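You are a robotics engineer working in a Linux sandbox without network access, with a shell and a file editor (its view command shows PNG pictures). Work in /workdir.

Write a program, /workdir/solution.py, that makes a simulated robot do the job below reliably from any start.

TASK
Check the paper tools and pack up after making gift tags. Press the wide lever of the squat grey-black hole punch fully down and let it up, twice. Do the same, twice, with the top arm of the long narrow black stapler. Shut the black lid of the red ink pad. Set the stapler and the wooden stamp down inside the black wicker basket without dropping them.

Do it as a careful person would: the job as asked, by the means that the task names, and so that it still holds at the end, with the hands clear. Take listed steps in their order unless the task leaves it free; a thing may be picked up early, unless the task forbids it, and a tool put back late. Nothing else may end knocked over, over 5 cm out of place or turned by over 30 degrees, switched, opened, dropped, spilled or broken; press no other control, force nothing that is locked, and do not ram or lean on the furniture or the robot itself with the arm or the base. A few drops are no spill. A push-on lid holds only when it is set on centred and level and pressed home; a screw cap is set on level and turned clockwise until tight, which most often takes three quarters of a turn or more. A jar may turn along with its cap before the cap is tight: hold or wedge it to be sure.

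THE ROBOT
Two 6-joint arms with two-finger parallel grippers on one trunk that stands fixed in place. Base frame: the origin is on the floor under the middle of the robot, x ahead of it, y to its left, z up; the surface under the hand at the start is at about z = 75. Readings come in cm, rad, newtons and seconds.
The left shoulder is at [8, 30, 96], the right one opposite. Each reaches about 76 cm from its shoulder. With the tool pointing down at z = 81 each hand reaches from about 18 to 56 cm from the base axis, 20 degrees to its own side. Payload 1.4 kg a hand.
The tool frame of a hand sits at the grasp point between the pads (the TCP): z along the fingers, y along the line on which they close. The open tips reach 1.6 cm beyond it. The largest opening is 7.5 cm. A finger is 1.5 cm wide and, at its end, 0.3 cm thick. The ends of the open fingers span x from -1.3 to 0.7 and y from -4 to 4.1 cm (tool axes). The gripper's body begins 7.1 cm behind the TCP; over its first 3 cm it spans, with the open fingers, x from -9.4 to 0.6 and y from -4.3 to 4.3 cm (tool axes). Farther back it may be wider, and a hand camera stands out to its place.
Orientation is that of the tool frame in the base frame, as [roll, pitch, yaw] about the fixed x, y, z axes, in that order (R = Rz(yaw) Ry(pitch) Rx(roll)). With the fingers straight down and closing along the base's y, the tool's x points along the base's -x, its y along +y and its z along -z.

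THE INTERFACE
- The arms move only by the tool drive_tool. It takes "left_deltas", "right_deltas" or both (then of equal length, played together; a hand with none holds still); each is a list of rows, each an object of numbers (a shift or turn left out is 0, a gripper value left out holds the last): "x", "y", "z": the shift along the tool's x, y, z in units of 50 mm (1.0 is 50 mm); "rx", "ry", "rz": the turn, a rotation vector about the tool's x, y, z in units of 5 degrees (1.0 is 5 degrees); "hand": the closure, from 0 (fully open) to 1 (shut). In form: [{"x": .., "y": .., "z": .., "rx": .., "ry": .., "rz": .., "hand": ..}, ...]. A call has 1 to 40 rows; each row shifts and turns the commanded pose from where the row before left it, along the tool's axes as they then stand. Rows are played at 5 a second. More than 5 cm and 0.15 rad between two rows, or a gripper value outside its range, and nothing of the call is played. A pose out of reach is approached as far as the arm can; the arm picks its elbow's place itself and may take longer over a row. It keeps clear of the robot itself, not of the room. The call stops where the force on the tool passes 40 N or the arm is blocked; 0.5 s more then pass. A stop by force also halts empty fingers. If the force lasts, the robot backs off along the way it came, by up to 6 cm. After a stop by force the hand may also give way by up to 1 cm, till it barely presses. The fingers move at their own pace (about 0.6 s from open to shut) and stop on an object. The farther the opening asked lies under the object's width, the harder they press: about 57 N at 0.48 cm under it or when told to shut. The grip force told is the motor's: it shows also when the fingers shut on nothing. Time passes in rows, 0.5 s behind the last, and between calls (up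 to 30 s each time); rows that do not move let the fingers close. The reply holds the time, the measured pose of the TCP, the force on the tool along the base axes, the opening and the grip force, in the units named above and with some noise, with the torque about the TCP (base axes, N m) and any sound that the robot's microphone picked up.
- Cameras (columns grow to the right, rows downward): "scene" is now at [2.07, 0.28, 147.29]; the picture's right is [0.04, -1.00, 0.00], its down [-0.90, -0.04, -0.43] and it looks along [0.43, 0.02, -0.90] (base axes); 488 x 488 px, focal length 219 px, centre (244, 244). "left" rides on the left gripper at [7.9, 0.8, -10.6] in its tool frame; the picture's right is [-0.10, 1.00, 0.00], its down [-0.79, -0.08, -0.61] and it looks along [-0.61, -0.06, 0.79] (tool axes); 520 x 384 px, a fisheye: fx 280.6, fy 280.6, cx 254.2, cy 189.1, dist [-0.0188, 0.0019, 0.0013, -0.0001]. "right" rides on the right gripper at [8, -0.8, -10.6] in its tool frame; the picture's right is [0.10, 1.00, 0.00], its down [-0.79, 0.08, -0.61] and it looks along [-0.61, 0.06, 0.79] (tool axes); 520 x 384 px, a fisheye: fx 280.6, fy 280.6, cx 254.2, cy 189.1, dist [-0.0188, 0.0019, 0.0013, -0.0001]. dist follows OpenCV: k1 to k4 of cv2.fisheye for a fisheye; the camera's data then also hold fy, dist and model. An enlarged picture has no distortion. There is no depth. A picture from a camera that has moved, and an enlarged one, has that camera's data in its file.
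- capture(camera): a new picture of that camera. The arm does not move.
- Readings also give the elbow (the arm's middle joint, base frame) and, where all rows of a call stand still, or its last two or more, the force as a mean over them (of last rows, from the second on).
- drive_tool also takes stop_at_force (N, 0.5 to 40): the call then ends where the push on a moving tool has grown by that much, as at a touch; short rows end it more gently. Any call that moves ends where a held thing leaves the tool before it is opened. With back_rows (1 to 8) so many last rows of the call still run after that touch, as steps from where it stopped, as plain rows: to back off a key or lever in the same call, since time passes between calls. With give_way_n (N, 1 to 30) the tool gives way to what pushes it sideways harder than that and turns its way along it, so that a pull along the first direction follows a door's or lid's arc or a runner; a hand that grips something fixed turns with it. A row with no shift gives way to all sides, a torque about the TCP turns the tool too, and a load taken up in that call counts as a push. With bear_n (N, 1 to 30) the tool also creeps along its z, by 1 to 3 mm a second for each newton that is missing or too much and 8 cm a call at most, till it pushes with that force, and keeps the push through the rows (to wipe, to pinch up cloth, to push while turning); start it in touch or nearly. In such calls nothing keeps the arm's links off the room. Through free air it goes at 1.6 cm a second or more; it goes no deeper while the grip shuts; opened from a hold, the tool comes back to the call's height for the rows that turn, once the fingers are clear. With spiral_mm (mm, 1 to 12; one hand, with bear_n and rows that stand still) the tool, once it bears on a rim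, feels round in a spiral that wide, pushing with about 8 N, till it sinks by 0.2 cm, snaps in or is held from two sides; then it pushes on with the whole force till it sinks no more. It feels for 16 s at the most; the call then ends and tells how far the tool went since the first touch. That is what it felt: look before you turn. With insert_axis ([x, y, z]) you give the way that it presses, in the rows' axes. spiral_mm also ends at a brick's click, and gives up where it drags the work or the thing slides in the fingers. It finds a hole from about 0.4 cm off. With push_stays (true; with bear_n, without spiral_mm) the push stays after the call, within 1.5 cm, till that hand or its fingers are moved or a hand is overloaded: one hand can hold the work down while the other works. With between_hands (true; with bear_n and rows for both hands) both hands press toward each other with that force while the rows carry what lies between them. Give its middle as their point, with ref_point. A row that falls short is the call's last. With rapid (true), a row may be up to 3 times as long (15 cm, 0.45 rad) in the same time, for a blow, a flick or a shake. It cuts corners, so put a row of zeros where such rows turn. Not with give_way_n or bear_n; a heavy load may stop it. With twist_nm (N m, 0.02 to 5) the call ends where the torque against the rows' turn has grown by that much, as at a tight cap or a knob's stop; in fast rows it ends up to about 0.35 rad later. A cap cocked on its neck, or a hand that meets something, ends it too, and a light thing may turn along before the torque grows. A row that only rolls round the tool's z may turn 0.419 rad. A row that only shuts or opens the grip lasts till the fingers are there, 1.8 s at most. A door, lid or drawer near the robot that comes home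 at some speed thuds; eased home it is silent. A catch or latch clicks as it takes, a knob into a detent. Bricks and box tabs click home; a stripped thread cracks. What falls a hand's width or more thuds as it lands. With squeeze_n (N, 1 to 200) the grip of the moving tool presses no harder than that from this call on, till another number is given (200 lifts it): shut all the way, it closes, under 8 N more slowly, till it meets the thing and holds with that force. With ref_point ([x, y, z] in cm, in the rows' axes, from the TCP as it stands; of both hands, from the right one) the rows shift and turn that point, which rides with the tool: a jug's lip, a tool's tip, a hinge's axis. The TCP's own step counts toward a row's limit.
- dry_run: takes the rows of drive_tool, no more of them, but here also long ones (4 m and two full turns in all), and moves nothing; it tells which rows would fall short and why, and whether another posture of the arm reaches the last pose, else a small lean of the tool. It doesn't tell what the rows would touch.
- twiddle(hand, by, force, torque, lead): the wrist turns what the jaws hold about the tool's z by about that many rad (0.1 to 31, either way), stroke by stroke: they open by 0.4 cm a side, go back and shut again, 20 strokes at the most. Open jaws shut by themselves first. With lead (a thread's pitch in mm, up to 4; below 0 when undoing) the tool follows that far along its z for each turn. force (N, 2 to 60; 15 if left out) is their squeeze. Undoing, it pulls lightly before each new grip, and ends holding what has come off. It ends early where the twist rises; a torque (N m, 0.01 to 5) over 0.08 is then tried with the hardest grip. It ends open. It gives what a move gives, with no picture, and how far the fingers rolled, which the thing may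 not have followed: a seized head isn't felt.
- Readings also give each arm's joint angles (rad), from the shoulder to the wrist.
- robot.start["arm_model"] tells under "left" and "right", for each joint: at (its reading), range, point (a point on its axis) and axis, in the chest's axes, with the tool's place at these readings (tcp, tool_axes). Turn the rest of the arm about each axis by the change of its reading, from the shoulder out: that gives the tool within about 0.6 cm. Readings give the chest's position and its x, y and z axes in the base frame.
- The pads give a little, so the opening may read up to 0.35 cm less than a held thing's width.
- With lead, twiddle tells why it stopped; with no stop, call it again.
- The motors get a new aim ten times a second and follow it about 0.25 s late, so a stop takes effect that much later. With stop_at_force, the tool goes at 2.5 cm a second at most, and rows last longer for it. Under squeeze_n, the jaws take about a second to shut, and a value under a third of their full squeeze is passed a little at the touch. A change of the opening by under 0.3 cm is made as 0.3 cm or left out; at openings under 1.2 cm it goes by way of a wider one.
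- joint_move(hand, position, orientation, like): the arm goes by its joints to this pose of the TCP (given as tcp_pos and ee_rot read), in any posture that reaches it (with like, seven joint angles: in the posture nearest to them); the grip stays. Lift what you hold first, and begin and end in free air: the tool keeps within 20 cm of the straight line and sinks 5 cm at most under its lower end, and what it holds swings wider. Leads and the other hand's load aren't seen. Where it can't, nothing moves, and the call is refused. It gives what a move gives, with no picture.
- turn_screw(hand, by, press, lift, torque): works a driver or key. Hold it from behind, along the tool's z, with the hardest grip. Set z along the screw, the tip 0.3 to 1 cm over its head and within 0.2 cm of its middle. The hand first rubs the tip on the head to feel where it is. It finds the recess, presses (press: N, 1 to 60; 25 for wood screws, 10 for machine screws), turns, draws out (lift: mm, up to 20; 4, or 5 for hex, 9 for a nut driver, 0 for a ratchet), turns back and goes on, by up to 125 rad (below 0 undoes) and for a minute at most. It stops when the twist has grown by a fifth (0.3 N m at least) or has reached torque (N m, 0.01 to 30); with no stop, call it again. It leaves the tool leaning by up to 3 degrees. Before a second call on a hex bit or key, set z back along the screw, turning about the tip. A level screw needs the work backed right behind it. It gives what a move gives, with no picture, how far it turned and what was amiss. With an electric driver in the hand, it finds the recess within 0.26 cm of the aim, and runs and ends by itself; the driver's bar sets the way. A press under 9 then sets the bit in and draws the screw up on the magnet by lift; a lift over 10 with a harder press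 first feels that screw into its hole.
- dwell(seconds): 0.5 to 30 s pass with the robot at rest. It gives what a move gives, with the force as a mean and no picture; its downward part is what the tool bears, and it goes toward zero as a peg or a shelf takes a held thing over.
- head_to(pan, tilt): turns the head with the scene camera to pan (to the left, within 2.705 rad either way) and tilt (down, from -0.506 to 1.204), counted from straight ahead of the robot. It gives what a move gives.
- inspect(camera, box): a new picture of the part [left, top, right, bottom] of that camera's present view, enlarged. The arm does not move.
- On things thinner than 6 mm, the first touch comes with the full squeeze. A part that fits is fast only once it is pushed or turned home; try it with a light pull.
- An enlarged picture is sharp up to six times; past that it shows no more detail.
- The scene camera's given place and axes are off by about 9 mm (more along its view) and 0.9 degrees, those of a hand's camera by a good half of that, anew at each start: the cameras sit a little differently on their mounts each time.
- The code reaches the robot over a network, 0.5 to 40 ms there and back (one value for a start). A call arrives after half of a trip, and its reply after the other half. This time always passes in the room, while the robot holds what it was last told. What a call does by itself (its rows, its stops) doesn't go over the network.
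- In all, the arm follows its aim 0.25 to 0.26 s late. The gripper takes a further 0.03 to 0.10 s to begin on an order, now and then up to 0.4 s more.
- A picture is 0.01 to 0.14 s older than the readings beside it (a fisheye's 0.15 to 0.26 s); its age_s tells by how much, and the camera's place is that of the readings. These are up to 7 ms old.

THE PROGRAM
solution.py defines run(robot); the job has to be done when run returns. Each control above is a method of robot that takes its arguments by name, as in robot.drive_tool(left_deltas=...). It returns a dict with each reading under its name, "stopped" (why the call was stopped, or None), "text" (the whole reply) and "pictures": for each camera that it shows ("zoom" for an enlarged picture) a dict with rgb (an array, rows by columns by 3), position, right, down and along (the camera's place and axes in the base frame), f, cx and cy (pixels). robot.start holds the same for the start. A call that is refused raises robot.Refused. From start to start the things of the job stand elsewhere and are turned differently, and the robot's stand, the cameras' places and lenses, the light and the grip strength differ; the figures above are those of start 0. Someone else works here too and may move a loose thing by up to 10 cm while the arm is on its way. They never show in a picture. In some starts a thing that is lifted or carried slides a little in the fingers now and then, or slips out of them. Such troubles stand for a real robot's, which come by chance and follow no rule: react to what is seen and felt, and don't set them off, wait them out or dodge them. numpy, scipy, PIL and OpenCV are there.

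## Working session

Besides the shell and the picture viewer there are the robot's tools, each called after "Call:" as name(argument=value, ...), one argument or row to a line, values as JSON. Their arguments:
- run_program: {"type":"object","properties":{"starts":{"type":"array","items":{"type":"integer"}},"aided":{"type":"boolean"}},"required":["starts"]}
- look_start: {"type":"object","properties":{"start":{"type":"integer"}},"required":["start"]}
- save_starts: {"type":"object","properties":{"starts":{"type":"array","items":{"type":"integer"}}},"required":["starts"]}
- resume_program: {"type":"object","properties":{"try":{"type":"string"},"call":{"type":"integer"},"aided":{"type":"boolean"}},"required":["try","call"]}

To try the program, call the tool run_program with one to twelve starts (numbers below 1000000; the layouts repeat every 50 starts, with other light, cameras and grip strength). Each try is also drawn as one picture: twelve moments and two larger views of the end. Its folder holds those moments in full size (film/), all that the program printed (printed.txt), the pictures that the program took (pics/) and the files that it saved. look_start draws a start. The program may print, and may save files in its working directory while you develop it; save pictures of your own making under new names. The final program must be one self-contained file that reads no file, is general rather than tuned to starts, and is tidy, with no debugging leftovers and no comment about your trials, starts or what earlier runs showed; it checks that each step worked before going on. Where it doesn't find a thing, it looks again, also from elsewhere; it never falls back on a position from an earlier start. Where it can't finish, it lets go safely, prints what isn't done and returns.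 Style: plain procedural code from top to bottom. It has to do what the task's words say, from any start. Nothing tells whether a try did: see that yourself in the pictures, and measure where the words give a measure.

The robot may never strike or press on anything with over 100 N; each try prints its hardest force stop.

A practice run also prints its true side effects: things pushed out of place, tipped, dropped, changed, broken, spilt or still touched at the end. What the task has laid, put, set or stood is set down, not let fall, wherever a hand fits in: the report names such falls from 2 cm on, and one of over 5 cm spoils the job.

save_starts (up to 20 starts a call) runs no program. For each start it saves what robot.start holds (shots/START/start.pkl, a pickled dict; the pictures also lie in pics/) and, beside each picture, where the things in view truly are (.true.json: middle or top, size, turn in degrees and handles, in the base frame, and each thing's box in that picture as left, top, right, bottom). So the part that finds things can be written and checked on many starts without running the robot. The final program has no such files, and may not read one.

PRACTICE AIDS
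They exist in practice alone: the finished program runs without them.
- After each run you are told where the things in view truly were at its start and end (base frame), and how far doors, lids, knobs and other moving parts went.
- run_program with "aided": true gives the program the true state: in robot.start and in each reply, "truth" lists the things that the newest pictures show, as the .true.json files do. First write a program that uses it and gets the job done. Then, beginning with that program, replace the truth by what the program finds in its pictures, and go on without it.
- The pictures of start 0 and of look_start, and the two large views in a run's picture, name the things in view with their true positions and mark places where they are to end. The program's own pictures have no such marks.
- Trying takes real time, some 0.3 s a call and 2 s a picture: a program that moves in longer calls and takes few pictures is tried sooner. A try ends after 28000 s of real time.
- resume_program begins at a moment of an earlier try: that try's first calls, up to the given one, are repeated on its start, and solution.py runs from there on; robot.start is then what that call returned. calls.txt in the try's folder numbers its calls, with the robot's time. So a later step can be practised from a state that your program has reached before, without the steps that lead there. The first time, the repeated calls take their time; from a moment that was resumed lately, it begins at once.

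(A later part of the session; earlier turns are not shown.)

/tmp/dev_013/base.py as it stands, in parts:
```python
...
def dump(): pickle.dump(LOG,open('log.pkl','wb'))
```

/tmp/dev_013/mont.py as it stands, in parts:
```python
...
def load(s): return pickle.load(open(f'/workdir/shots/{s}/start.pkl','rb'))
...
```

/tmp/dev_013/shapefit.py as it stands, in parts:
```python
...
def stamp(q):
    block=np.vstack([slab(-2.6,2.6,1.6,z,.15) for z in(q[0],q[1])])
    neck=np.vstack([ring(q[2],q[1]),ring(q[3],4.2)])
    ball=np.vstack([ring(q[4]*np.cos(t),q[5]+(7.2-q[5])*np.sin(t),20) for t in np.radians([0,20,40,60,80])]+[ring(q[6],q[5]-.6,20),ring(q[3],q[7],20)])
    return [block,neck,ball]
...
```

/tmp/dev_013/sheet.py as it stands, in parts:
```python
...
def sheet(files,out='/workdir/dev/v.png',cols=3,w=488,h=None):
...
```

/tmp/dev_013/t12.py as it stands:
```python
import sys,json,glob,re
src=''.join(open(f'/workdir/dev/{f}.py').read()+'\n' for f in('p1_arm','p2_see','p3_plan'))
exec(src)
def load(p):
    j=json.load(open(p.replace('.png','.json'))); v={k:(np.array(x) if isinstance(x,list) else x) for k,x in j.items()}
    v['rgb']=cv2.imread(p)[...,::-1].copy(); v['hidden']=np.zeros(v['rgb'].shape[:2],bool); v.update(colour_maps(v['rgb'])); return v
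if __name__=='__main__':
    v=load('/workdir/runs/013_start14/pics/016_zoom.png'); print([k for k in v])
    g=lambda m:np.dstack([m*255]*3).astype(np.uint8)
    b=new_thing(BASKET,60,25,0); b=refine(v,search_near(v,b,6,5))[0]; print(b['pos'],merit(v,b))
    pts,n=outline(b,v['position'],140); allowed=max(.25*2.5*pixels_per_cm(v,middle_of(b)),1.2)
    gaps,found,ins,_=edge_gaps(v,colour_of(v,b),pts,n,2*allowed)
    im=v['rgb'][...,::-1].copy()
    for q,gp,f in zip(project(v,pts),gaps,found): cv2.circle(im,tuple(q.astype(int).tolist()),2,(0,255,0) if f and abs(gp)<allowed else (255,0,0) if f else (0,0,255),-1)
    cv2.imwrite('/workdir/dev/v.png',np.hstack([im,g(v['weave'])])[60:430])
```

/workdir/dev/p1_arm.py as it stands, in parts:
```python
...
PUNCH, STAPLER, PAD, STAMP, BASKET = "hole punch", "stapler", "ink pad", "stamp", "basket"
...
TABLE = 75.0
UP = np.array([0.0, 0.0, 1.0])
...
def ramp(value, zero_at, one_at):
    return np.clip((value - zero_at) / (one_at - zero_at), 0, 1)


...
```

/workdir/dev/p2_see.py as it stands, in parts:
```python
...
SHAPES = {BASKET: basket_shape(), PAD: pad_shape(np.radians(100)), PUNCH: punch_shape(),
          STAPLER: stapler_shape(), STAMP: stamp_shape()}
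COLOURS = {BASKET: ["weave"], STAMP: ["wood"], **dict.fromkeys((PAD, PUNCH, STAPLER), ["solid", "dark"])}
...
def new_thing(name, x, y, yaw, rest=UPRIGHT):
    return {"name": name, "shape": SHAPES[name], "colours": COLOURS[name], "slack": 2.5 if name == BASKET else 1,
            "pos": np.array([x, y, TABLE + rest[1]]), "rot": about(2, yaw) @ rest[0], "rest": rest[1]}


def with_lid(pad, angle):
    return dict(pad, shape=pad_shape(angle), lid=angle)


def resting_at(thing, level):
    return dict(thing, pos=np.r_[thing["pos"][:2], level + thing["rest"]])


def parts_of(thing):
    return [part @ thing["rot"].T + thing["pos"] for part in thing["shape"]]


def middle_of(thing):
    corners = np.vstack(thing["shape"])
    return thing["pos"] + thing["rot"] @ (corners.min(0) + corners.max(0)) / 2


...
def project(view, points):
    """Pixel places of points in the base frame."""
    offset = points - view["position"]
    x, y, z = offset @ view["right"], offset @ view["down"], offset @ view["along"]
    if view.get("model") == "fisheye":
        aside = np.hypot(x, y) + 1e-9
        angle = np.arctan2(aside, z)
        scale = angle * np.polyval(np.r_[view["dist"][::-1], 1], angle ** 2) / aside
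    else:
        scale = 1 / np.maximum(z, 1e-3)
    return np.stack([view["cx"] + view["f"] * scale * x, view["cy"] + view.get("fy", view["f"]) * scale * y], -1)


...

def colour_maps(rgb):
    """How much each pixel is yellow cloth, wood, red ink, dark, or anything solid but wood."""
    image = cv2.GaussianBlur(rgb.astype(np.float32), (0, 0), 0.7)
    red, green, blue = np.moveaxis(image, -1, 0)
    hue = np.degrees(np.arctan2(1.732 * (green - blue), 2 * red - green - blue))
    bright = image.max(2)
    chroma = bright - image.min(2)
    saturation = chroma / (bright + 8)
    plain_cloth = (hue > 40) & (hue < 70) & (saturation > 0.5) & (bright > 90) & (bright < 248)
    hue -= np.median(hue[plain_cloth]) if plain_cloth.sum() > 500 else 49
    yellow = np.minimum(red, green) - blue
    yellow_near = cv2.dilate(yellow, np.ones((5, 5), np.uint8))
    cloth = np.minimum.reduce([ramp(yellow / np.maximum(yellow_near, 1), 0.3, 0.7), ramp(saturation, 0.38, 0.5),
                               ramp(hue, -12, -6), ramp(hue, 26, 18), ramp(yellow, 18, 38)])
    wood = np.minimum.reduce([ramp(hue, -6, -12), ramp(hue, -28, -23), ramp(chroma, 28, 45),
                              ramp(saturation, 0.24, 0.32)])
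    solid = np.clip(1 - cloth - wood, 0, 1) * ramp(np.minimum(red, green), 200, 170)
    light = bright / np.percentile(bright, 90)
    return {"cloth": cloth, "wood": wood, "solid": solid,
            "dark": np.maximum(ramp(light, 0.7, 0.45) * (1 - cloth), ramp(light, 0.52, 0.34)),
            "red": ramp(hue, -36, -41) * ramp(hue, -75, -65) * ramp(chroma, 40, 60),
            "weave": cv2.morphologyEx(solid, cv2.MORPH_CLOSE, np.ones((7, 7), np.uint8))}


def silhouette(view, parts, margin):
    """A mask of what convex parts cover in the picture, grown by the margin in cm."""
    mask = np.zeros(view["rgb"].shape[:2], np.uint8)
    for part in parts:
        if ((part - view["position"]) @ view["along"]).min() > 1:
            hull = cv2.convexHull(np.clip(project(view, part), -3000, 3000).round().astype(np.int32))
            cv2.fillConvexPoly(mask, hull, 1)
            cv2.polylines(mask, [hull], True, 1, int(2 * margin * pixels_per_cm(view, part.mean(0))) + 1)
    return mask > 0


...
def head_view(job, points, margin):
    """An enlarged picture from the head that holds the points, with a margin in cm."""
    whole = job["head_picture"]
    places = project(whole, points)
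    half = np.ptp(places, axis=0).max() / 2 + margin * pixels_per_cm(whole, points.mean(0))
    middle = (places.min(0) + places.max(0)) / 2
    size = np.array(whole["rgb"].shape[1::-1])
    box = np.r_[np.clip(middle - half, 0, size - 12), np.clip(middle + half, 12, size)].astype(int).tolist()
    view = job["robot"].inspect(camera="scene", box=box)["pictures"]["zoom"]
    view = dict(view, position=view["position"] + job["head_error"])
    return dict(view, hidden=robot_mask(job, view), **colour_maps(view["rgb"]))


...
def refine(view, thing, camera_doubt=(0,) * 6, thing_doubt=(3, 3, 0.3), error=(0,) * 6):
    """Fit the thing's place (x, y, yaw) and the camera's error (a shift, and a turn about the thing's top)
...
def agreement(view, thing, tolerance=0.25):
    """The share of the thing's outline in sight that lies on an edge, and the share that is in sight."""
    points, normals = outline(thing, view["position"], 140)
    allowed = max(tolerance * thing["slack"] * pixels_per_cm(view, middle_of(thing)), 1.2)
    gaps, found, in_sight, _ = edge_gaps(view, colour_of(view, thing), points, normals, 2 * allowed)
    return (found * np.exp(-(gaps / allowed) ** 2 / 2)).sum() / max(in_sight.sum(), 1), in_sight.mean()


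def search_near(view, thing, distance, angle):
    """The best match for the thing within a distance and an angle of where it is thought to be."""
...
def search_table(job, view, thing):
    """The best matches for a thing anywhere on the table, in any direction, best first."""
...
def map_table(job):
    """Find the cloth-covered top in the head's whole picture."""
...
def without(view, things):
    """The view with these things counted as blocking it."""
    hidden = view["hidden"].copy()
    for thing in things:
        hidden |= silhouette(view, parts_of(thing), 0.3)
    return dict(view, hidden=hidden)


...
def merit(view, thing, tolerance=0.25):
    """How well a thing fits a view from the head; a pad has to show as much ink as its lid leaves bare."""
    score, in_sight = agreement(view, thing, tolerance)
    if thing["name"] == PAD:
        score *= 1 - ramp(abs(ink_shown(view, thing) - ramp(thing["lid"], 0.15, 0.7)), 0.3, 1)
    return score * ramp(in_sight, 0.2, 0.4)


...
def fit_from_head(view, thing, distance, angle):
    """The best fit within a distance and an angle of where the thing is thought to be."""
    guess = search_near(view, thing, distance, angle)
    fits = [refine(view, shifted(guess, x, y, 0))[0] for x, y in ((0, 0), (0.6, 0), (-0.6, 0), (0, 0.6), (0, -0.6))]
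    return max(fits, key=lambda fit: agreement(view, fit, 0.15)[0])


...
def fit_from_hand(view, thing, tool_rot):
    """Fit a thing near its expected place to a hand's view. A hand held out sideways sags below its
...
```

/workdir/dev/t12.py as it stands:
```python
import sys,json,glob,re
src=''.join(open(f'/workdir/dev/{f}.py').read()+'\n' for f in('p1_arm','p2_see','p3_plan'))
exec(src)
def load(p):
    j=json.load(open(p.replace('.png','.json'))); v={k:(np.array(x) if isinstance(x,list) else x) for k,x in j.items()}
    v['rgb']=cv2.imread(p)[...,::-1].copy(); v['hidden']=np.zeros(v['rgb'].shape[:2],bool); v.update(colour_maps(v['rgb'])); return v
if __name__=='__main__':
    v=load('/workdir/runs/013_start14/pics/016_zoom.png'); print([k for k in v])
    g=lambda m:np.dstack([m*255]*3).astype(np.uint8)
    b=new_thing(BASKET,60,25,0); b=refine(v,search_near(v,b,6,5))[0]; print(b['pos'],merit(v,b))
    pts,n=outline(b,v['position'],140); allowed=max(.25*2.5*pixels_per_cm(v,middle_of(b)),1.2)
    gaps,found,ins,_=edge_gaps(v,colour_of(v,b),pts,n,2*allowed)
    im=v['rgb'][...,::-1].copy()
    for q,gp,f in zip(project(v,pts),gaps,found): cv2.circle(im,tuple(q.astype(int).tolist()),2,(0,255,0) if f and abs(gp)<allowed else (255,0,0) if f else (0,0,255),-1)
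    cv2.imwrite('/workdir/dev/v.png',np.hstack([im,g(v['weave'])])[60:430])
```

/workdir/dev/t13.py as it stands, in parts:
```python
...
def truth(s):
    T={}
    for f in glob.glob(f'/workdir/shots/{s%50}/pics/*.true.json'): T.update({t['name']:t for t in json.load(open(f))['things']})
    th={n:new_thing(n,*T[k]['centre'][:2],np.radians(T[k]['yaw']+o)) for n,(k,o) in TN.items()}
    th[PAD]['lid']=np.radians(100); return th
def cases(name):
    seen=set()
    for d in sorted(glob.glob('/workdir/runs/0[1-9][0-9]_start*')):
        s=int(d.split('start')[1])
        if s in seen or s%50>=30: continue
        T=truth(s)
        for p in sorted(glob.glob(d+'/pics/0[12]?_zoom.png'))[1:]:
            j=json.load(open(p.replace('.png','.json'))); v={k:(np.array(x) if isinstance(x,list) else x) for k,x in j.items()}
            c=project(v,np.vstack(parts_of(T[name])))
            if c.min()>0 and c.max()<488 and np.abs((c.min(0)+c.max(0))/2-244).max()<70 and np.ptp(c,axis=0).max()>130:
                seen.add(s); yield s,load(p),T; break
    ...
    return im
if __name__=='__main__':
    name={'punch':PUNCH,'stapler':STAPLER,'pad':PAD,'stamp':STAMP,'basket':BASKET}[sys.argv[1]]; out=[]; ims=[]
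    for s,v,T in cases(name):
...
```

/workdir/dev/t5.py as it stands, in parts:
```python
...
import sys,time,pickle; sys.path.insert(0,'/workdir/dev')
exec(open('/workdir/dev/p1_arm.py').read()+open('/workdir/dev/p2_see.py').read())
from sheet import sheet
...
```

```bash
cd /workdir; cat > dev/t14.py <<'EOF'
# overview search regression
exec(open('/workdir/dev/t13.py').read().split("if __name__=='__main__':\n    name")[0])
def overviews():
    seen=set()
    for d in sorted(glob.glob('/workdir/runs/0[1-9][0-9]_start*'),reverse=True):
        s=int(d.split('start')[1])
        if s in seen or s%50>=30 or not os.path.exists(d+'/pics/015_zoom.png') or not os.path.exists(d+'/pics/014_scene.png'): continue
        seen.add(s); yield s,d
import os
if __name__=='__main__':
    only=[int(a) for a in sys.argv[1:]]
    for s,d in sorted(overviews()):
        if only and s not in only: continue
        job={'head_picture':load(d+'/pics/014_scene.png')}; map_table(job)
        v=load(d+'/pics/015_zoom.png'); T=truth(s); out=[]; known=[]
        for n in SHAPES:
            st=new_thing(n,0,0,0)
            if n==PAD: st=with_lid(st,np.radians(100))
            c=search_table(job,without(v,known),st)
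            ok=[np.linalg.norm((middle_of(t)-middle_of(T[n]))[:2])<4 for _,t in c]
            rank=ok.index(True) if any(ok) else -1
            out.append(f"{n[-5:]} {rank}:{c[rank][0] if rank>=0 else 0:.2f}/{max([sc for (sc,_),o in zip(c,ok) if not o]+[0]):.2f}")
            if rank>=0: known.append(refine(v,c[rank][1])[0])
        print(s,' | '.join(out),flush=True)
EOF
export OMP_NUM_THREADS=1 OPENBLAS_NUM_THREADS=1; time python3 dev/t14.py
```

```text
1 asket 0:0.78/0.48 | k pad 0:0.90/0.54 | punch 0:0.91/0.72 | apler 0:0.94/0.64 | stamp 0:0.78/0.55
2 asket 0:0.65/0.44 | k pad 0:0.99/0.49 | punch 0:0.87/0.57 | apler 0:0.95/0.65 | stamp 2:0.56/0.59
3 asket 0:0.88/0.51 | k pad 0:0.96/0.49 | punch 0:0.96/0.66 | apler 0:1.00/0.58 | stamp 0:0.77/0.58
4 asket 0:0.99/0.53 | k pad 0:0.99/0.53 | punch 0:0.99/0.61 | apler 0:0.99/0.56 | stamp 0:0.78/0.49
5 asket 0:0.89/0.61 | k pad 0:0.98/0.36 | punch 0:0.95/0.79 | apler 0:0.91/0.74 | stamp 0:0.81/0.55
6 asket 0:0.83/0.51 | k pad 0:0.97/0.62 | punch 0:0.90/0.59 | apler 0:0.91/0.76 | stamp 0:0.79/0.45
7 asket 0:0.97/0.53 | k pad 0:1.00/0.50 | punch 0:0.93/0.79 | apler 0:0.98/0.64 | stamp 0:0.84/0.48
8 asket 0:0.79/0.62 | k pad 0:0.98/0.25 | punch 0:0.97/0.74 | apler 0:0.92/0.71 | stamp 0:0.79/0.62
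9 asket 0:0.91/0.55 | k pad 0:0.98/0.43 | punch 0:0.93/0.83 | apler 0:0.94/0.80 | stamp 0:0.86/0.51
10 asket 0:0.95/0.53 | k pad 0:1.00/0.35 | punch 0:0.99/0.76 | apler 0:0.95/0.70 | stamp 0:0.78/0.67
11 asket 0:0.87/0.51 | k pad 0:0.99/0.41 | punch 0:0.93/0.71 | apler 0:0.99/0.75 | stamp 0:0.68/0.62
12 asket 0:0.75/0.49 | k pad 0:0.97/0.27 | punch 0:0.95/0.79 | apler 0:0.93/0.77 | stamp 0:0.95/0.45
13 asket 0:0.80/0.53 | k pad 0:1.00/0.39 | punch 0:0.99/0.71 | apler 0:0.95/0.74 | stamp 0:0.79/0.50
14 asket 0:0.63/0.45 | k pad 0:0.96/0.60 | punch 0:0.92/0.56 | apler 0:0.86/0.59 | stamp 0:0.76/0.53
15 asket 0:0.68/0.51 | k pad 0:0.97/0.00 | punch 0:0.96/0.73 | apler 0:0.92/0.78 | stamp 0:0.87/0.53
16 asket 0:0.97/0.57 | k pad 0:1.00/0.37 | punch 0:0.93/0.54 | apler 0:0.92/0.58 | stamp 0:0.90/0.55
17 asket 0:0.82/0.52 | k pad 0:0.92/0.39 | punch 0:0.96/0.77 | apler 0:0.97/0.74 | stamp 0:0.84/0.39
18 asket 0:0.72/0.48 | k pad 0:1.00/0.47 | punch 0:0.98/0.79 | apler 0:0.99/0.63 | stamp 0:0.90/0.56
19 asket 0:0.87/0.54 | k pad 0:0.98/0.43 | punch 0:0.99/0.83 | apler 0:0.99/0.72 | stamp 0:0.70/0.47
20 asket 0:0.76/0.52 | k pad 0:1.00/0.27 | punch 0:0.99/0.82 | apler 0:0.99/0.68 | stamp 0:0.86/0.58
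21 asket 0:0.87/0.47 | k pad 0:0.99/0.59 | punch 0:0.94/0.68 | apler 0:0.87/0.74 | stamp 0:0.85/0.53
22 asket 0:0.90/0.50 | k pad 0:1.00/0.55 | punch 0:0.97/0.82 | apler 0:0.94/0.81 | stamp 0:0.75/0.53
23 asket 0:0.93/0.55 | k pad 0:1.00/0.00 | punch 0:0.96/0.81 | apler 0:0.98/0.72 | stamp 0:0.84/0.61
24 asket 0:0.92/0.54 | k pad 0:0.98/0.00 | punch 0:0.92/0.66 | apler 0:0.98/0.65 | stamp 0:0.80/0.44
25 asket 0:0.55/0.43 | k pad 0:0.98/0.37 | punch 0:0.85/0.62 | apler 0:0.95/0.62 | stamp -1:0.00/0.58
26 asket 0:0.92/0.56 | k pad 0:0.99/0.51 | punch 0:0.93/0.65 | apler 0:0.99/0.63 | stamp 0:0.86/0.58
real	1m8.408s
user	1m7.734s
sys	0m0.209s
```

```bash
cd /workdir; cat > /tmp/a.py <<'EOF'
exec(open('/workdir/dev/t14.py').read().split("if __name__=='__main__':\n    only")[0])
ims=[]
for s in (25,14,11):
    d=dict(overviews())[s]; v=load(d+'/pics/015_zoom.png')
    ims+=[v['rgb'][...,::-1].copy(),np.dstack([v[c]*255 for c in('weave','cloth','wood')]).astype(np.uint8)]
sheet(ims[0::2]+ims[1::2],cols=3,w=488,h=400)
EOF
python3 /tmp/a.py
```

```text
(no output)
```

View /workdir/dev/v.png

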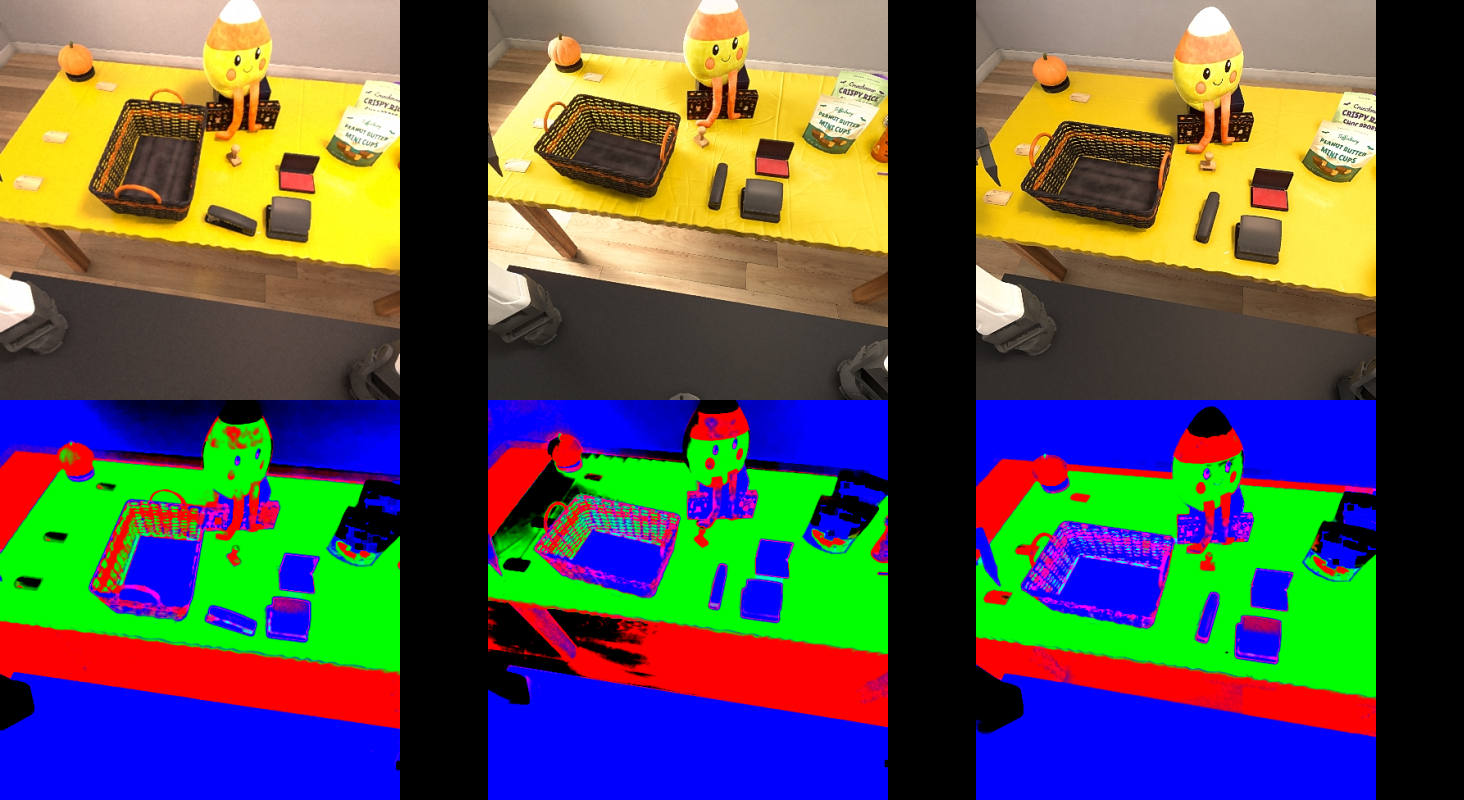

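```bash
cd /workdir; cat > /tmp/a.py <<'EOF'
exec(open('/workdir/dev/t14.py').read().split("if __name__=='__main__':\n    only")[0])
import pickle
data=[]
for s,v,T in cases(STAMP):
    f=fit_from_head(v,T[STAMP],3,5); m=merit(v,f)
    ins=silhouette(v,parts_of(f),0).astype(np.uint8); 
    im=cv2.GaussianBlur(v['rgb'].astype(np.float32),(0,0),.7)
    a=cv2.erode(ins,np.ones((11,11),np.uint8))>0; b=(cv2.dilate(ins,np.ones((61,61),np.uint8))>0)&~(cv2.dilate(ins,np.ones((13,13),np.uint8))>0)
    data.append((s,m,im[a],im[b],v['rgb']))
pickle.dump(data,open('/tmp/stamp.pkl','wb'))
print([(s,round(m,2)) for s,m,*_ in data])
ims=[]
for s,m,a,b,rgb in data:
    c=np.full((200,240,3),255,np.uint8)
    for px,col in((b,(0,180,0)),(a,(0,0,255))):
        R,G,B=px[::3].T; hue=np.degrees(np.arctan2(1.732*(G-B),2*R-G-B)); q=(G-B)/(R+8)
        x=np.clip((hue-10)*4,0,239).astype(int); y=np.clip(200-q*200,0,199).astype(int); c[y,x]=col
    for h in(20,30,40,50,60): c[:, (h-10)*4]=200
    for q in(.2,.4,.6,.8): c[int(200-q*200)]=200
    c[100:,160:]=cv2.resize(rgb[...,::-1],(100,100))[:,10:90]
    cv2.putText(c,f"{s} {m:.2f}",(3,14),0,.5,(255,0,0),1); ims.append(c)
sheet(ims,cols=7,w=240,h=200)
EOF
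python3 /tmp/a.py
```

```text
[(1, np.float64(0.96)), (17, np.float64(0.96)), (26, np.float64(0.96)), (3, np.float64(0.94)), (21, np.float64(0.97)), (12, np.float64(0.97)), (14, np.float64(0.92)), (2, np.float64(0.85)), (20, np.float64(0.92)), (22, np.float64(0.94)), (6, np.float64(0.83)), (16, np.float64(0.95)), (23, np.float64(0.95)), (24, np.float64(0.97)), (25, np.float64(0.71)), (7, np.float64(0.92)), (10, np.float64(0.96)), (11, np.float64(0.89)), (13, np.float64(0.88)), (15, np.float64(0.92)), (19, np.float64(0.79)), (5, np.float64(0.96)), (9, np.float64(0.95))]
```

View /workdir/dev/v.png

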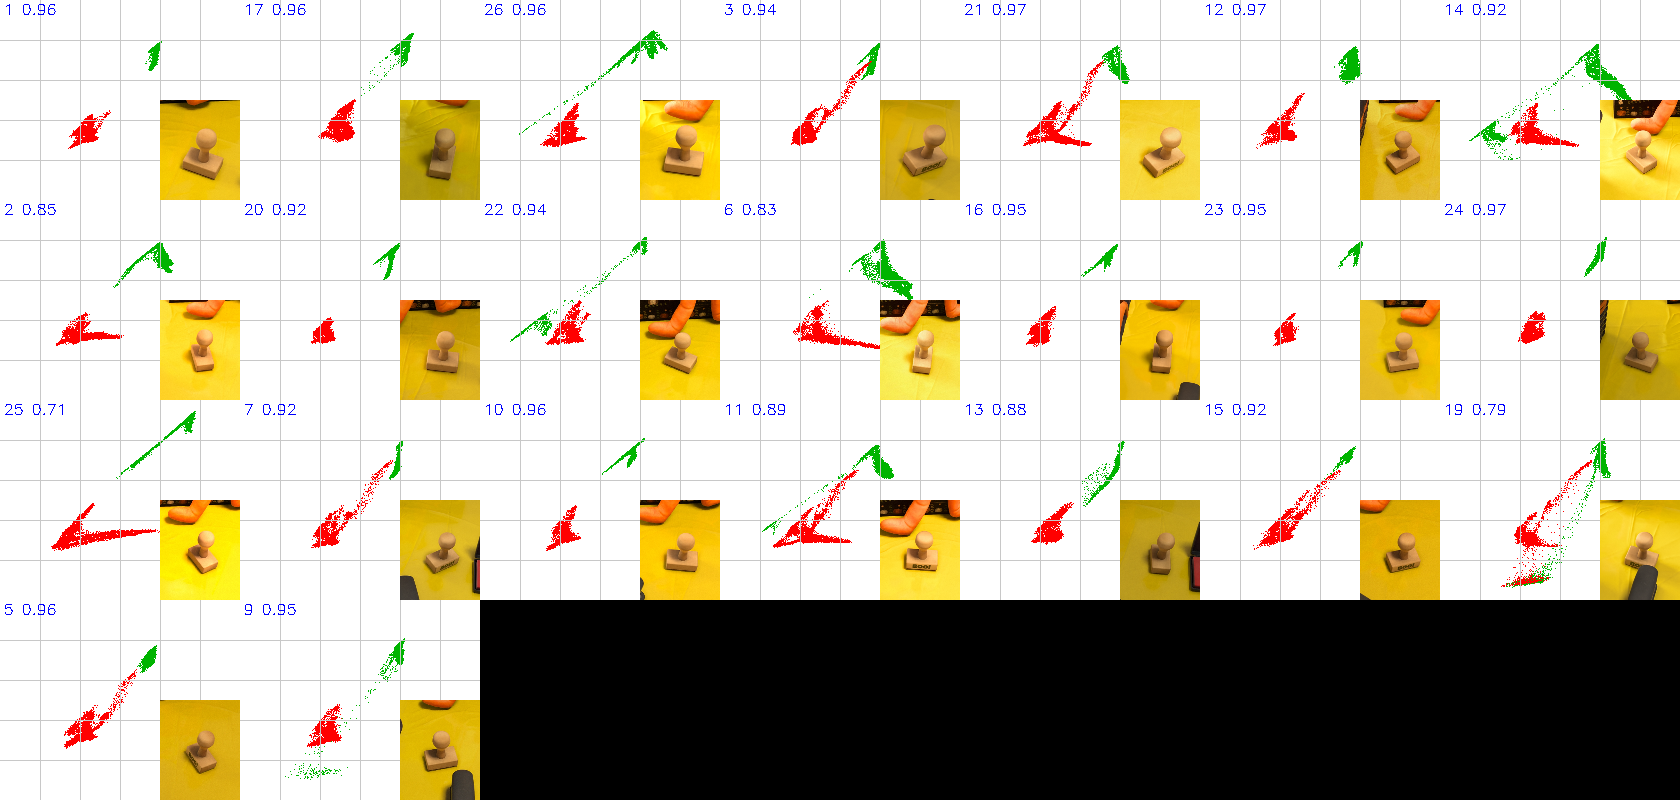

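```bash
cd /workdir; cat > /tmp/a.py <<'EOF'
exec(open('/workdir/dev/t14.py').read().split("if __name__=='__main__':\n    only")[0])
import pickle
data=[];seen=set()
for f in sorted(glob.glob('/workdir/runs/01[2-9]*/s[0-9]*.pkl')):
    v,(pos,rot),th=pickle.load(open(f,'rb'))
    s=f.split('/')[-2][9:]
    if th['name']!=STAMP or (s,v['position'][1]>0) in seen: continue
    seen.add((s,v['position'][1]>0)); v.update(colour_maps(v['rgb']))
    th=dict(th,colours=COLOURS[th['name']],rest=th.get('rest',0.))
    thing, sag = resting_at(th, TABLE), 0.35 + 1.1 * (1 - rot[2, 2] ** 2); fits=[]
    for drop in sag * np.array([-0.5, 0.3, 1.1, 1.9]):
        guess = search_near(dict(v, position=v["position"] - drop * UP), thing, 4.5, 15)
        fit, sf, error = refine(v, guess, (0, 0, sag, 0.07, 0.07, 0), error=(0, 0, -drop, 0, 0, 0))
        fits.append((agreement(sf,fit)[0],fit,sf))
    m,fit,sf=max(fits,key=lambda a:a[0])
    ins=silhouette(sf,parts_of(fit),0).astype(np.uint8); 
    im=cv2.GaussianBlur(v['rgb'].astype(np.float32),(0,0),.7)
    a=(cv2.erode(ins,np.ones((7,7),np.uint8))>0)&~v['hidden']; b=(cv2.dilate(ins,np.ones((61,61),np.uint8))>0)&~(cv2.dilate(ins,np.ones((11,11),np.uint8))>0)&~v['hidden']
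    c=project(sf,middle_of(fit)).astype(int)
    data.append((s,m,im[a],im[b],v['rgb'][max(c[1]-70,0):c[1]+70,c[0]-70:c[0]+70]))
ims=[]
for s,m,a,b,rgb in data[:28]:
    c=np.full((200,240,3),255,np.uint8)
    for px,col in((b,(0,180,0)),(a,(0,0,255))):
        R,G,B=px.T; hue=np.degrees(np.arctan2(1.732*(G-B),2*R-G-B)); q=(G-B)/(R+8)
        x=np.clip((hue-10)*4,0,239).astype(int); y=np.clip(200-q*200,0,199).astype(int); c[y,x]=col
    for h in(20,30,40,50,60): c[:, (h-10)*4]=200
    for q in(.2,.4,.6,.8): c[int(200-q*200)]=200
    c[20:100,:64]=cv2.resize(rgb[...,::-1],(80,80))[:,8:72]
    cv2.putText(c,f"{s} {m:.2f}",(3,14),0,.5,(255,0,0),1); ims.append(c)
sheet(ims,cols=7,w=240,h=200)
EOF
python3 /tmp/a.py
```

```text
(no output)
```

View /workdir/dev/v.png

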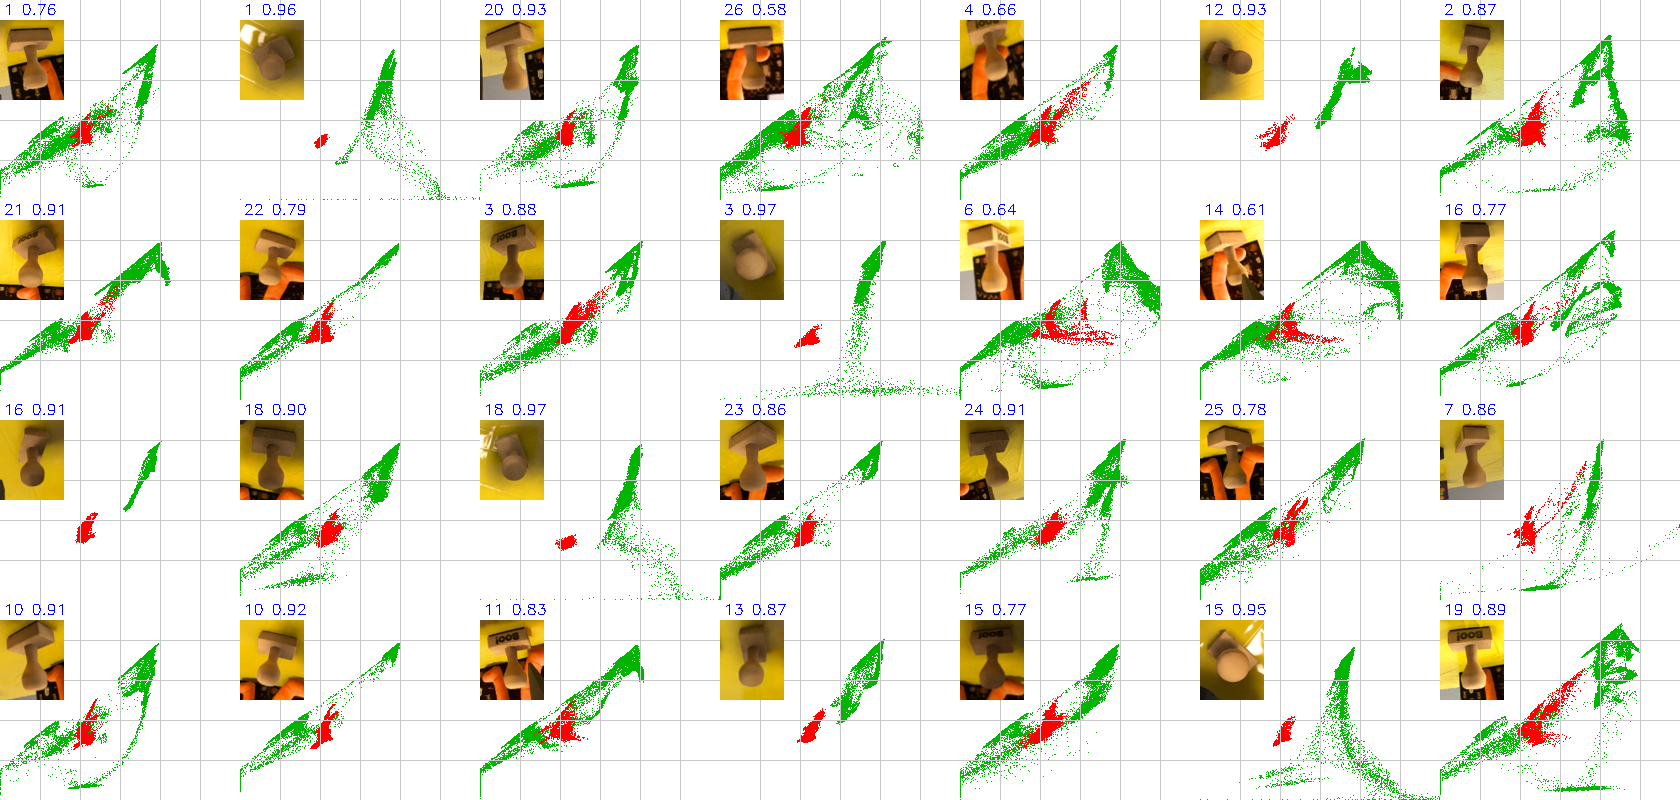

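```bash
cd /workdir; cat > dev/t15.py <<'EOF'
# aggregate regression: hand sights + head fits (2 procs)
exec(open('/workdir/dev/t14.py').read().split("if __name__=='__main__':\n    only")[0])
import pickle
from multiprocessing import Pool
def hand(f):
    v,(pos,rot),th=pickle.load(open(f,'rb')); v.update(colour_maps(v['rgb']))
    th=dict(th,colours=COLOURS[th['name']],rest=th.get('rest',0.))
    sc,t=fit_from_hand(v,th,rot)
    return th['name'],f[14:-4],sc,t['pos']
def head(name):
    out=[]
    for s,v,T in cases(name):
        order=list(SHAPES); known=[refine(v,search_near(v,T[n],3,5))[0] for n in order[:order.index(name)] if n==PAD]
        v=without(v,known); f=fit_from_head(v,T[name],3,5); out.append((name,str(s),merit(v,f),f['pos']))
    return out
if __name__=='__main__':
    names=[n for n in SHAPES if len(sys.argv)<3 or any(a in n for a in sys.argv[2:])]
    fs=[];seen=set()
    for f in sorted(glob.glob('/workdir/runs/01[2-9]*/s[0-9]*.pkl')+glob.glob('/workdir/runs/0[2-9]*/s[0-9]*.pkl'),reverse=True):
        v,(pos,rot),th=pickle.load(open(f,'rb')); key=(f.split('/')[-2][9:],th['name'],int(np.degrees(np.arccos(-rot[2,2])))//20)
        if key not in seen and th['name'] in names: seen.add(key); fs.append(f)
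    with Pool(2) as p: R={'hand':p.map(hand,fs),'head':sum(p.map(head,names),[])}
    old=pickle.load(open('/tmp/reg_base.pkl','rb')) if os.path.exists('/tmp/reg_base.pkl') else {}
    for k,r in R.items():
        for n in names:
            x=sorted([a for a in r if a[0]==n],key=lambda a:a[2])
            if x:
                o={a[1]:a for a in old.get(k,[]) if a[0]==n}
                print(k,n,len(x),f"mean {np.mean([a[2] for a in x]):.3f}",' '.join(f"{a[1].replace('_start','_')}:{a[2]:.2f}" for a in x[:5]),
                      'CHG',[(a[1],round(o[a[1]][2],2),round(a[2],2),round(float(np.linalg.norm(a[3]-o[a[1]][3])),1)) for a in x if a[1] in o and (np.linalg.norm(a[3]-o[a[1]][3])>.4 or abs(a[2]-o[a[1]][2])>.08)].__repr__().replace('np.float64',''))
    if sys.argv[1]=='base': pickle.dump(R,open('/tmp/reg_base.pkl','wb'))
EOF
export OMP_NUM_THREADS=1 OPENBLAS_NUM_THREADS=1; time python3 dev/t15.py base
```

```text
hand ink pad 27 mean 0.831 013_22/s081:0.59 013_6/s082:0.69 013_3/s077:0.69 012_1/s078:0.70 016_12/s076:0.72 CHG []
hand hole punch 24 mean 0.892 013_22/s024:0.75 016_23/s023:0.85 012_1/s026:0.85 016_18/s026:0.85 016_7/s031:0.85 CHG []
hand stapler 37 mean 0.909 012_26/s092:0.73 013_20/s100:0.79 016_16/s095:0.83 013_3/s097:0.83 017_5/s060:0.84 CHG []
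hand stamp 37 mean 0.829 013_6/s162:0.55 012_26/s141:0.58 016_14/s140:0.61 013_6/s134:0.63 012_4/s137:0.65 CHG []
head basket 26 mean 0.835 23:0.72 22:0.73 12:0.74 18:0.74 2:0.75 CHG []
head ink pad 26 mean 0.931 7:0.77 18:0.84 20:0.86 10:0.87 2:0.90 CHG []
head hole punch 26 mean 0.887 21:0.68 11:0.80 3:0.82 10:0.83 25:0.84 CHG []
head stapler 26 mean 0.944 5:0.74 9:0.88 20:0.89 2:0.92 11:0.93 CHG []
head stamp 23 mean 0.916 25:0.71 19:0.79 6:0.83 2:0.85 13:0.88 CHG []
real	0m35.360s
user	1m3.716s
sys	0m0.841s
```

```bash
cd /workdir; python3 - <<'EOF'
import re
p='dev/p2_see.py'; s=open(p).read()
a=s.index('def colour_maps'); b=s.index('def silhouette')
s=s[:a]+'''def colour_maps(rgb):
    """How much each pixel is yellow cloth, wood, red ink, dark, wicker, or anything solid but wood."""
    image = cv2.GaussianBlur(rgb.astype(np.float32), (0, 0), 0.7)
    red, green, blue = np.moveaxis(image, -1, 0)
    hue = np.degrees(np.arctan2(1.732 * (green - blue), 2 * red - green - blue))
    bright = image.max(2)
    chroma = bright - image.min(2)
    saturation = chroma / (bright + 8)
    # Overexposed wood turns as yellow as the cloth, but stays paler.
    glaring_wood = np.minimum.reduce([ramp(red, 225, 245), ramp(green - blue, 150, 120), ramp(hue, 54, 50)])
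    plain_cloth = (hue > 40) & (hue < 70) & (saturation > 0.5) & (bright > 90) & (bright < 248)
    hue -= np.clip(np.median(hue[plain_cloth]), 46, 54) if plain_cloth.sum() > 500 else 49
    redder = np.maximum(ramp(hue, -6, -12), glaring_wood)
    yellow = np.minimum(red, green) - blue
    yellow_near = cv2.dilate(yellow, np.ones((5, 5), np.uint8))
    cloth = np.minimum.reduce([ramp(yellow / np.maximum(yellow_near, 1), 0.3, 0.7), ramp(saturation, 0.38, 0.5),
                               1 - redder, ramp(hue, 26, 18), ramp(yellow, 18, 38)])
    wood = np.minimum.reduce([redder, ramp(hue, -28, -23), ramp(chroma, 28, 45), ramp(saturation, 0.24, 0.32)])
    solid = np.clip(1 - cloth - wood, 0, 1) * ramp(np.minimum(red, green), 200, 170)
    light = bright / np.percentile(bright, 90)
    dark = np.maximum(ramp(light, 0.7, 0.45) * (1 - cloth), ramp(light, 0.52, 0.34))
    return {"cloth": cloth, "wood": wood, "solid": solid, "dark": dark,
            "red": ramp(hue, -36, -41) * ramp(hue, -75, -65) * ramp(chroma, 40, 60),
            "weave": cv2.morphologyEx(np.maximum(solid, dark), cv2.MORPH_CLOSE, np.ones((7, 7), np.uint8))}


'''+s[b:]
open(p,'w').write(s)
EOF
export OMP_NUM_THREADS=1 OPENBLAS_NUM_THREADS=1; python3 dev/t15.py x; python3 dev/t14.py 2 11 14 15 18 19 25 10 6
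```

```text
hand ink pad 27 mean 0.831 013_22/s081:0.59 013_6/s082:0.69 013_3/s077:0.69 012_1/s078:0.70 016_12/s076:0.73 CHG []
hand hole punch 24 mean 0.892 013_22/s024:0.75 016_23/s023:0.85 012_1/s026:0.85 016_18/s026:0.85 016_7/s031:0.85 CHG []
hand stapler 37 mean 0.909 012_26/s092:0.73 013_20/s100:0.79 016_16/s095:0.83 013_3/s097:0.83 017_5/s060:0.84 CHG []
hand stamp 37 mean 0.829 013_6/s162:0.55 012_26/s141:0.57 016_14/s140:0.61 012_4/s137:0.65 013_6/s134:0.67 CHG [('013_start6/s134', (0.63), (0.67), 0.7), ('016_start16/s122', (0.76), (0.73), 0.9)]
head basket 26 mean 0.756 22:0.60 11:0.61 15:0.63 18:0.66 9:0.68 CHG [('22', (0.73), (0.6), 0.5), ('11', (0.75), (0.61), 0.9), ('15', (0.8), (0.63), 1.1), ('18', (0.74), (0.66), 0.5), ('9', (0.85), (0.68), 0.3), ('20', (0.81), (0.69), 0.6), ('16', (0.9), (0.7), 0.1), ('7', (0.87), (0.72), 0.4), ('4', (0.83), (0.73), 0.1), ('5', (0.87), (0.73), 0.3), ('21', (0.84), (0.75), 0.2), ('13', (0.9), (0.76), 0.0), ('25', (0.9), (0.78), 0.0), ('10', (0.89), (0.79), 0.2), ('26', (0.91), (0.81), 0.1), ('19', (0.96), (0.82), 0.0), ('3', (0.93), (0.84), 0.0), ('6', (0.83), (0.95), 0.1)]
head ink pad 26 mean 0.931 7:0.77 18:0.84 20:0.86 10:0.87 2:0.90 CHG []
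head hole punch 26 mean 0.885 21:0.68 11:0.79 25:0.81 3:0.82 10:0.83 CHG []
head stapler 26 mean 0.944 5:0.74 9:0.88 20:0.89 2:0.90 11:0.93 CHG []
head stamp 23 mean 0.940 19:0.81 13:0.88 6:0.91 15:0.92 7:0.92 CHG [('6', (0.83), (0.91), 0.1), ('25', (0.71), (0.95), 0.0), ('2', (0.85), (0.98), 0.0)]
2 asket 0:0.97/0.54 | k pad 0:0.99/0.49 | punch 0:0.87/0.59 | apler 0:0.95/0.65 | stamp 0:0.85/0.61
6 asket 0:0.99/0.55 | k pad 0:0.97/0.62 | punch 0:0.90/0.59 | apler 0:0.91/0.76 | stamp 0:0.91/0.45
10 asket 0:1.00/0.54 | k pad 0:1.00/0.35 | punch 0:0.99/0.76 | apler 0:0.95/0.70 | stamp 0:0.84/0.67
11 asket 0:0.97/0.54 | k pad 0:0.99/0.41 | punch 0:0.93/0.71 | apler 0:0.99/0.75 | stamp 0:0.81/0.62
14 asket 0:0.95/0.54 | k pad 0:0.96/0.60 | punch 0:0.92/0.56 | apler 0:0.86/0.59 | stamp 0:0.78/0.53
15 asket 0:0.90/0.57 | k pad 0:0.97/0.00 | punch 0:0.96/0.73 | apler 0:0.92/0.78 | stamp 0:0.87/0.53
18 asket 0:0.99/0.54 | k pad 0:1.00/0.47 | punch 0:0.98/0.79 | apler 0:0.99/0.63 | stamp 0:0.92/0.56
19 asket 0:0.98/0.55 | k pad 0:0.98/0.43 | punch 0:0.99/0.83 | apler 0:0.99/0.72 | stamp 0:0.69/0.51
25 asket 0:0.93/0.55 | k pad 0:0.98/0.38 | punch 0:0.85/0.62 | apler 0:0.95/0.64 | stamp 0:0.74/0.59
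```

```bash
cd /workdir; export OMP_NUM_THREADS=1 OPENBLAS_NUM_THREADS=1; sed -i 's/cv2.morphologyEx(np.maximum(solid, dark), cv2.MORPH_CLOSE/cv2.morphologyEx(np.minimum(solid + wood, 1), cv2.MORPH_CLOSE/' dev/p2_see.py; python3 dev/t15.py x basket; python3 dev/t14.py 2 11 14 15 18 19 25 10 6 12| cut -c1-24 | tr '\n' ' '; python3 dev/t13.py basket
```

```text
head basket 26 mean 0.841 4:0.63 23:0.68 22:0.68 8:0.78 18:0.79 CHG [('4', (0.83), (0.63), 1.0), ('22', (0.73), (0.68), 0.9), ('11', (0.75), (0.81), 0.9), ('20', (0.81), (0.84), 0.5), ('3', (0.93), (0.85), 0.0), ('12', (0.74), (0.86), 0.2), ('14', (0.78), (0.96), 0.0)]
2 asket 0:0.86/0.55 | k  6 asket 0:0.89/0.58 | k  10 asket 0:0.94/0.57 | k 11 asket 0:0.93/0.55 | k 12 asket 0:0.86/0.57 | k 14 asket 0:0.96/0.57 | k 15 asket 0:0.93/0.56 | k 18 asket 0:0.95/0.52 | k 19 asket 0:0.98/0.56 | k 25 asket 0:0.92/0.58 | k 8:0.78/0.60/0.58 1:0.81/0.67/0.67 17:0.95/0.88/0.88 20:0.84/0.69/0.69 26:0.93/0.91/0.91 3:0.85/0.81/0.81 4:0.63/0.53/0.54 21:0.86/0.80/0.80 12:0.86/0.81/0.81 14:0.96/0.92/0.92 2:0.79/0.65/0.65 22:0.68/0.56/0.56 6:0.87/0.84/0.84 16:0.91/0.85/0.85 18:0.79/0.62/0.62 23:0.68/0.53/0.53 24:0.88/0.79/0.79 25:0.89/0.87/0.87 7:0.86/0.75/0.75 10:0.87/0.79/0.79 11:0.81/0.65/0.65 13:0.90/0.88/0.88 15:0.79/0.64/0.64 19:0.97/0.95/0.95 5:0.87/0.80/0.80 9:0.85/0.72/0.72
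```

View /workdir/dev/v.png

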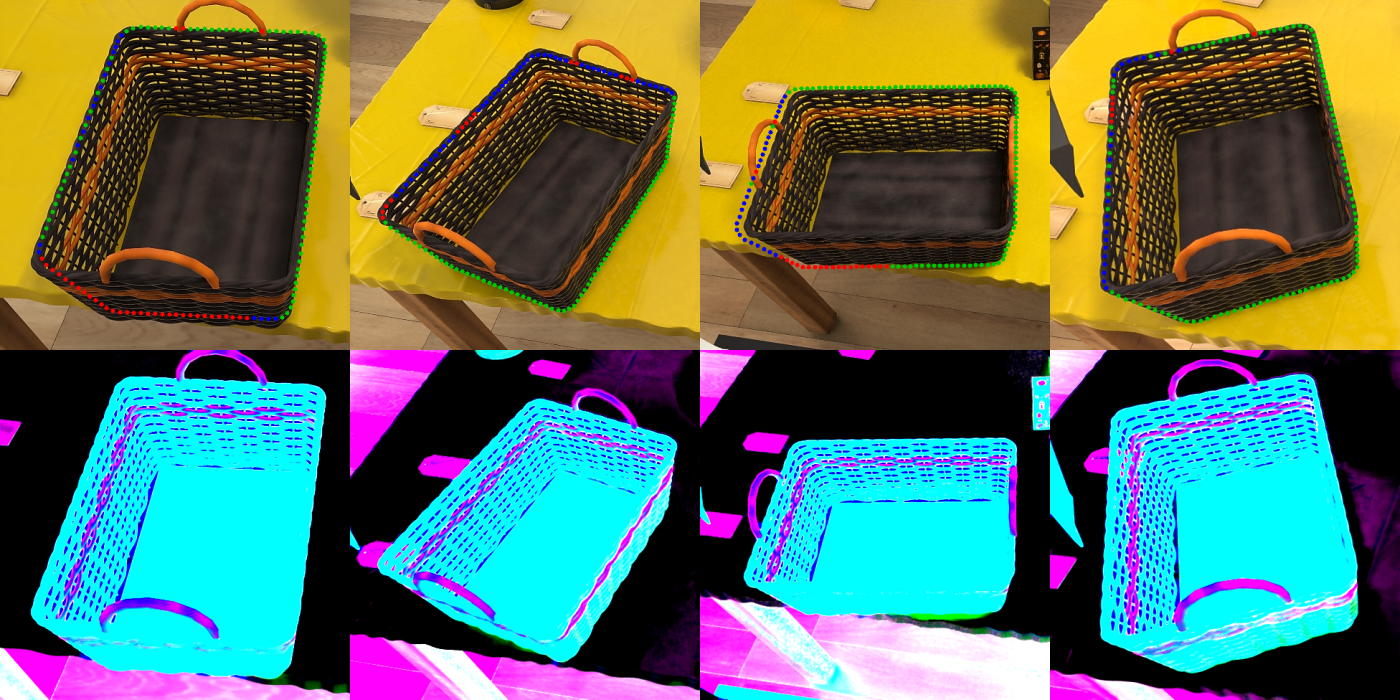

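```bash
cd /workdir; python3 - <<'EOF'
import json,glob
for s in (4,23,22,8,17,26,19,14,54,58,73):
    T={}
    for f in glob.glob(f'/workdir/shots/{s}/pics/*.true.json'): T.update({t['name']:t for t in json.load(open(f))['things']})
    if T: print(s,[(k[-6:],T[k]['size']) for k in('boo basket','stapler','hole punch','boo stamp','ink pad')])
EOF
```

```text
4 [('basket', [37.4, 27.0, 19.3]), ('tapler', [15.0, 3.8, 3.2]), (' punch', [11.5, 10.5, 3.8]), (' stamp', [5.2, 3.2, 7.2]), ('nk pad', [11.0, 7.1, 1.4])]
23 [('basket', [37.4, 27.0, 19.3]), ('tapler', [15.0, 3.8, 3.2]), (' punch', [11.5, 10.5, 3.8]), (' stamp', [5.2, 3.2, 7.2]), ('nk pad', [11.0, 7.1, 1.4])]
22 [('basket', [37.4, 27.0, 19.3]), ('tapler', [15.0, 3.8, 3.2]), (' punch', [11.5, 10.5, 3.8]), (' stamp', [5.2, 3.2, 7.2]), ('nk pad', [11.0, 7.1, 1.4])]
8 [('basket', [37.4, 27.0, 19.3]), ('tapler', [15.0, 3.8, 3.2]), (' punch', [11.5, 10.5, 3.8]), (' stamp', [5.2, 3.2, 7.2]), ('nk pad', [11.0, 7.1, 1.4])]
17 [('basket', [37.4, 27.0, 19.3]), ('tapler', [15.0, 3.8, 3.2]), (' punch', [11.5, 10.5, 3.8]), (' stamp', [5.2, 3.2, 7.2]), ('nk pad', [11.0, 7.1, 1.4])]
26 [('basket', [37.4, 27.0, 19.3]), ('tapler', [15.0, 3.8, 3.2]), (' punch', [11.5, 10.5, 3.8]), (' stamp', [5.2, 3.2, 7.2]), ('nk pad', [11.0, 7.1, 1.4])]
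19 [('basket', [37.4, 27.0, 19.3]), ('tapler', [15.0, 3.8, 3.2]), (' punch', [11.5, 10.5, 3.8]), (' stamp', [5.2, 3.2, 7.2]), ('nk pad', [11.0, 7.1, 1.4])]
14 [('basket', [37.4, 27.0, 19.3]), ('tapler', [15.0, 3.8, 3.2]), (' punch', [11.5, 10.5, 3.8]), (' stamp', [5.2, 3.2, 7.2]), ('nk pad', [11.0, 7.1, 1.4])]
54 [('basket', [37.4, 27.0, 19.3]), ('tapler', [15.0, 3.8, 3.2]), (' punch', [11.5, 10.5, 3.8]), (' stamp', [5.2, 3.2, 7.2]), ('nk pad', [11.0, 7.1, 1.4])]
58 [('basket', [37.4, 27.0, 19.3]), ('tapler', [15.0, 3.8, 3.2]), (' punch', [11.5, 10.5, 3.8]), (' stamp', [5.2, 3.2, 7.2]), ('nk pad', [11.0, 7.1, 1.4])]
```

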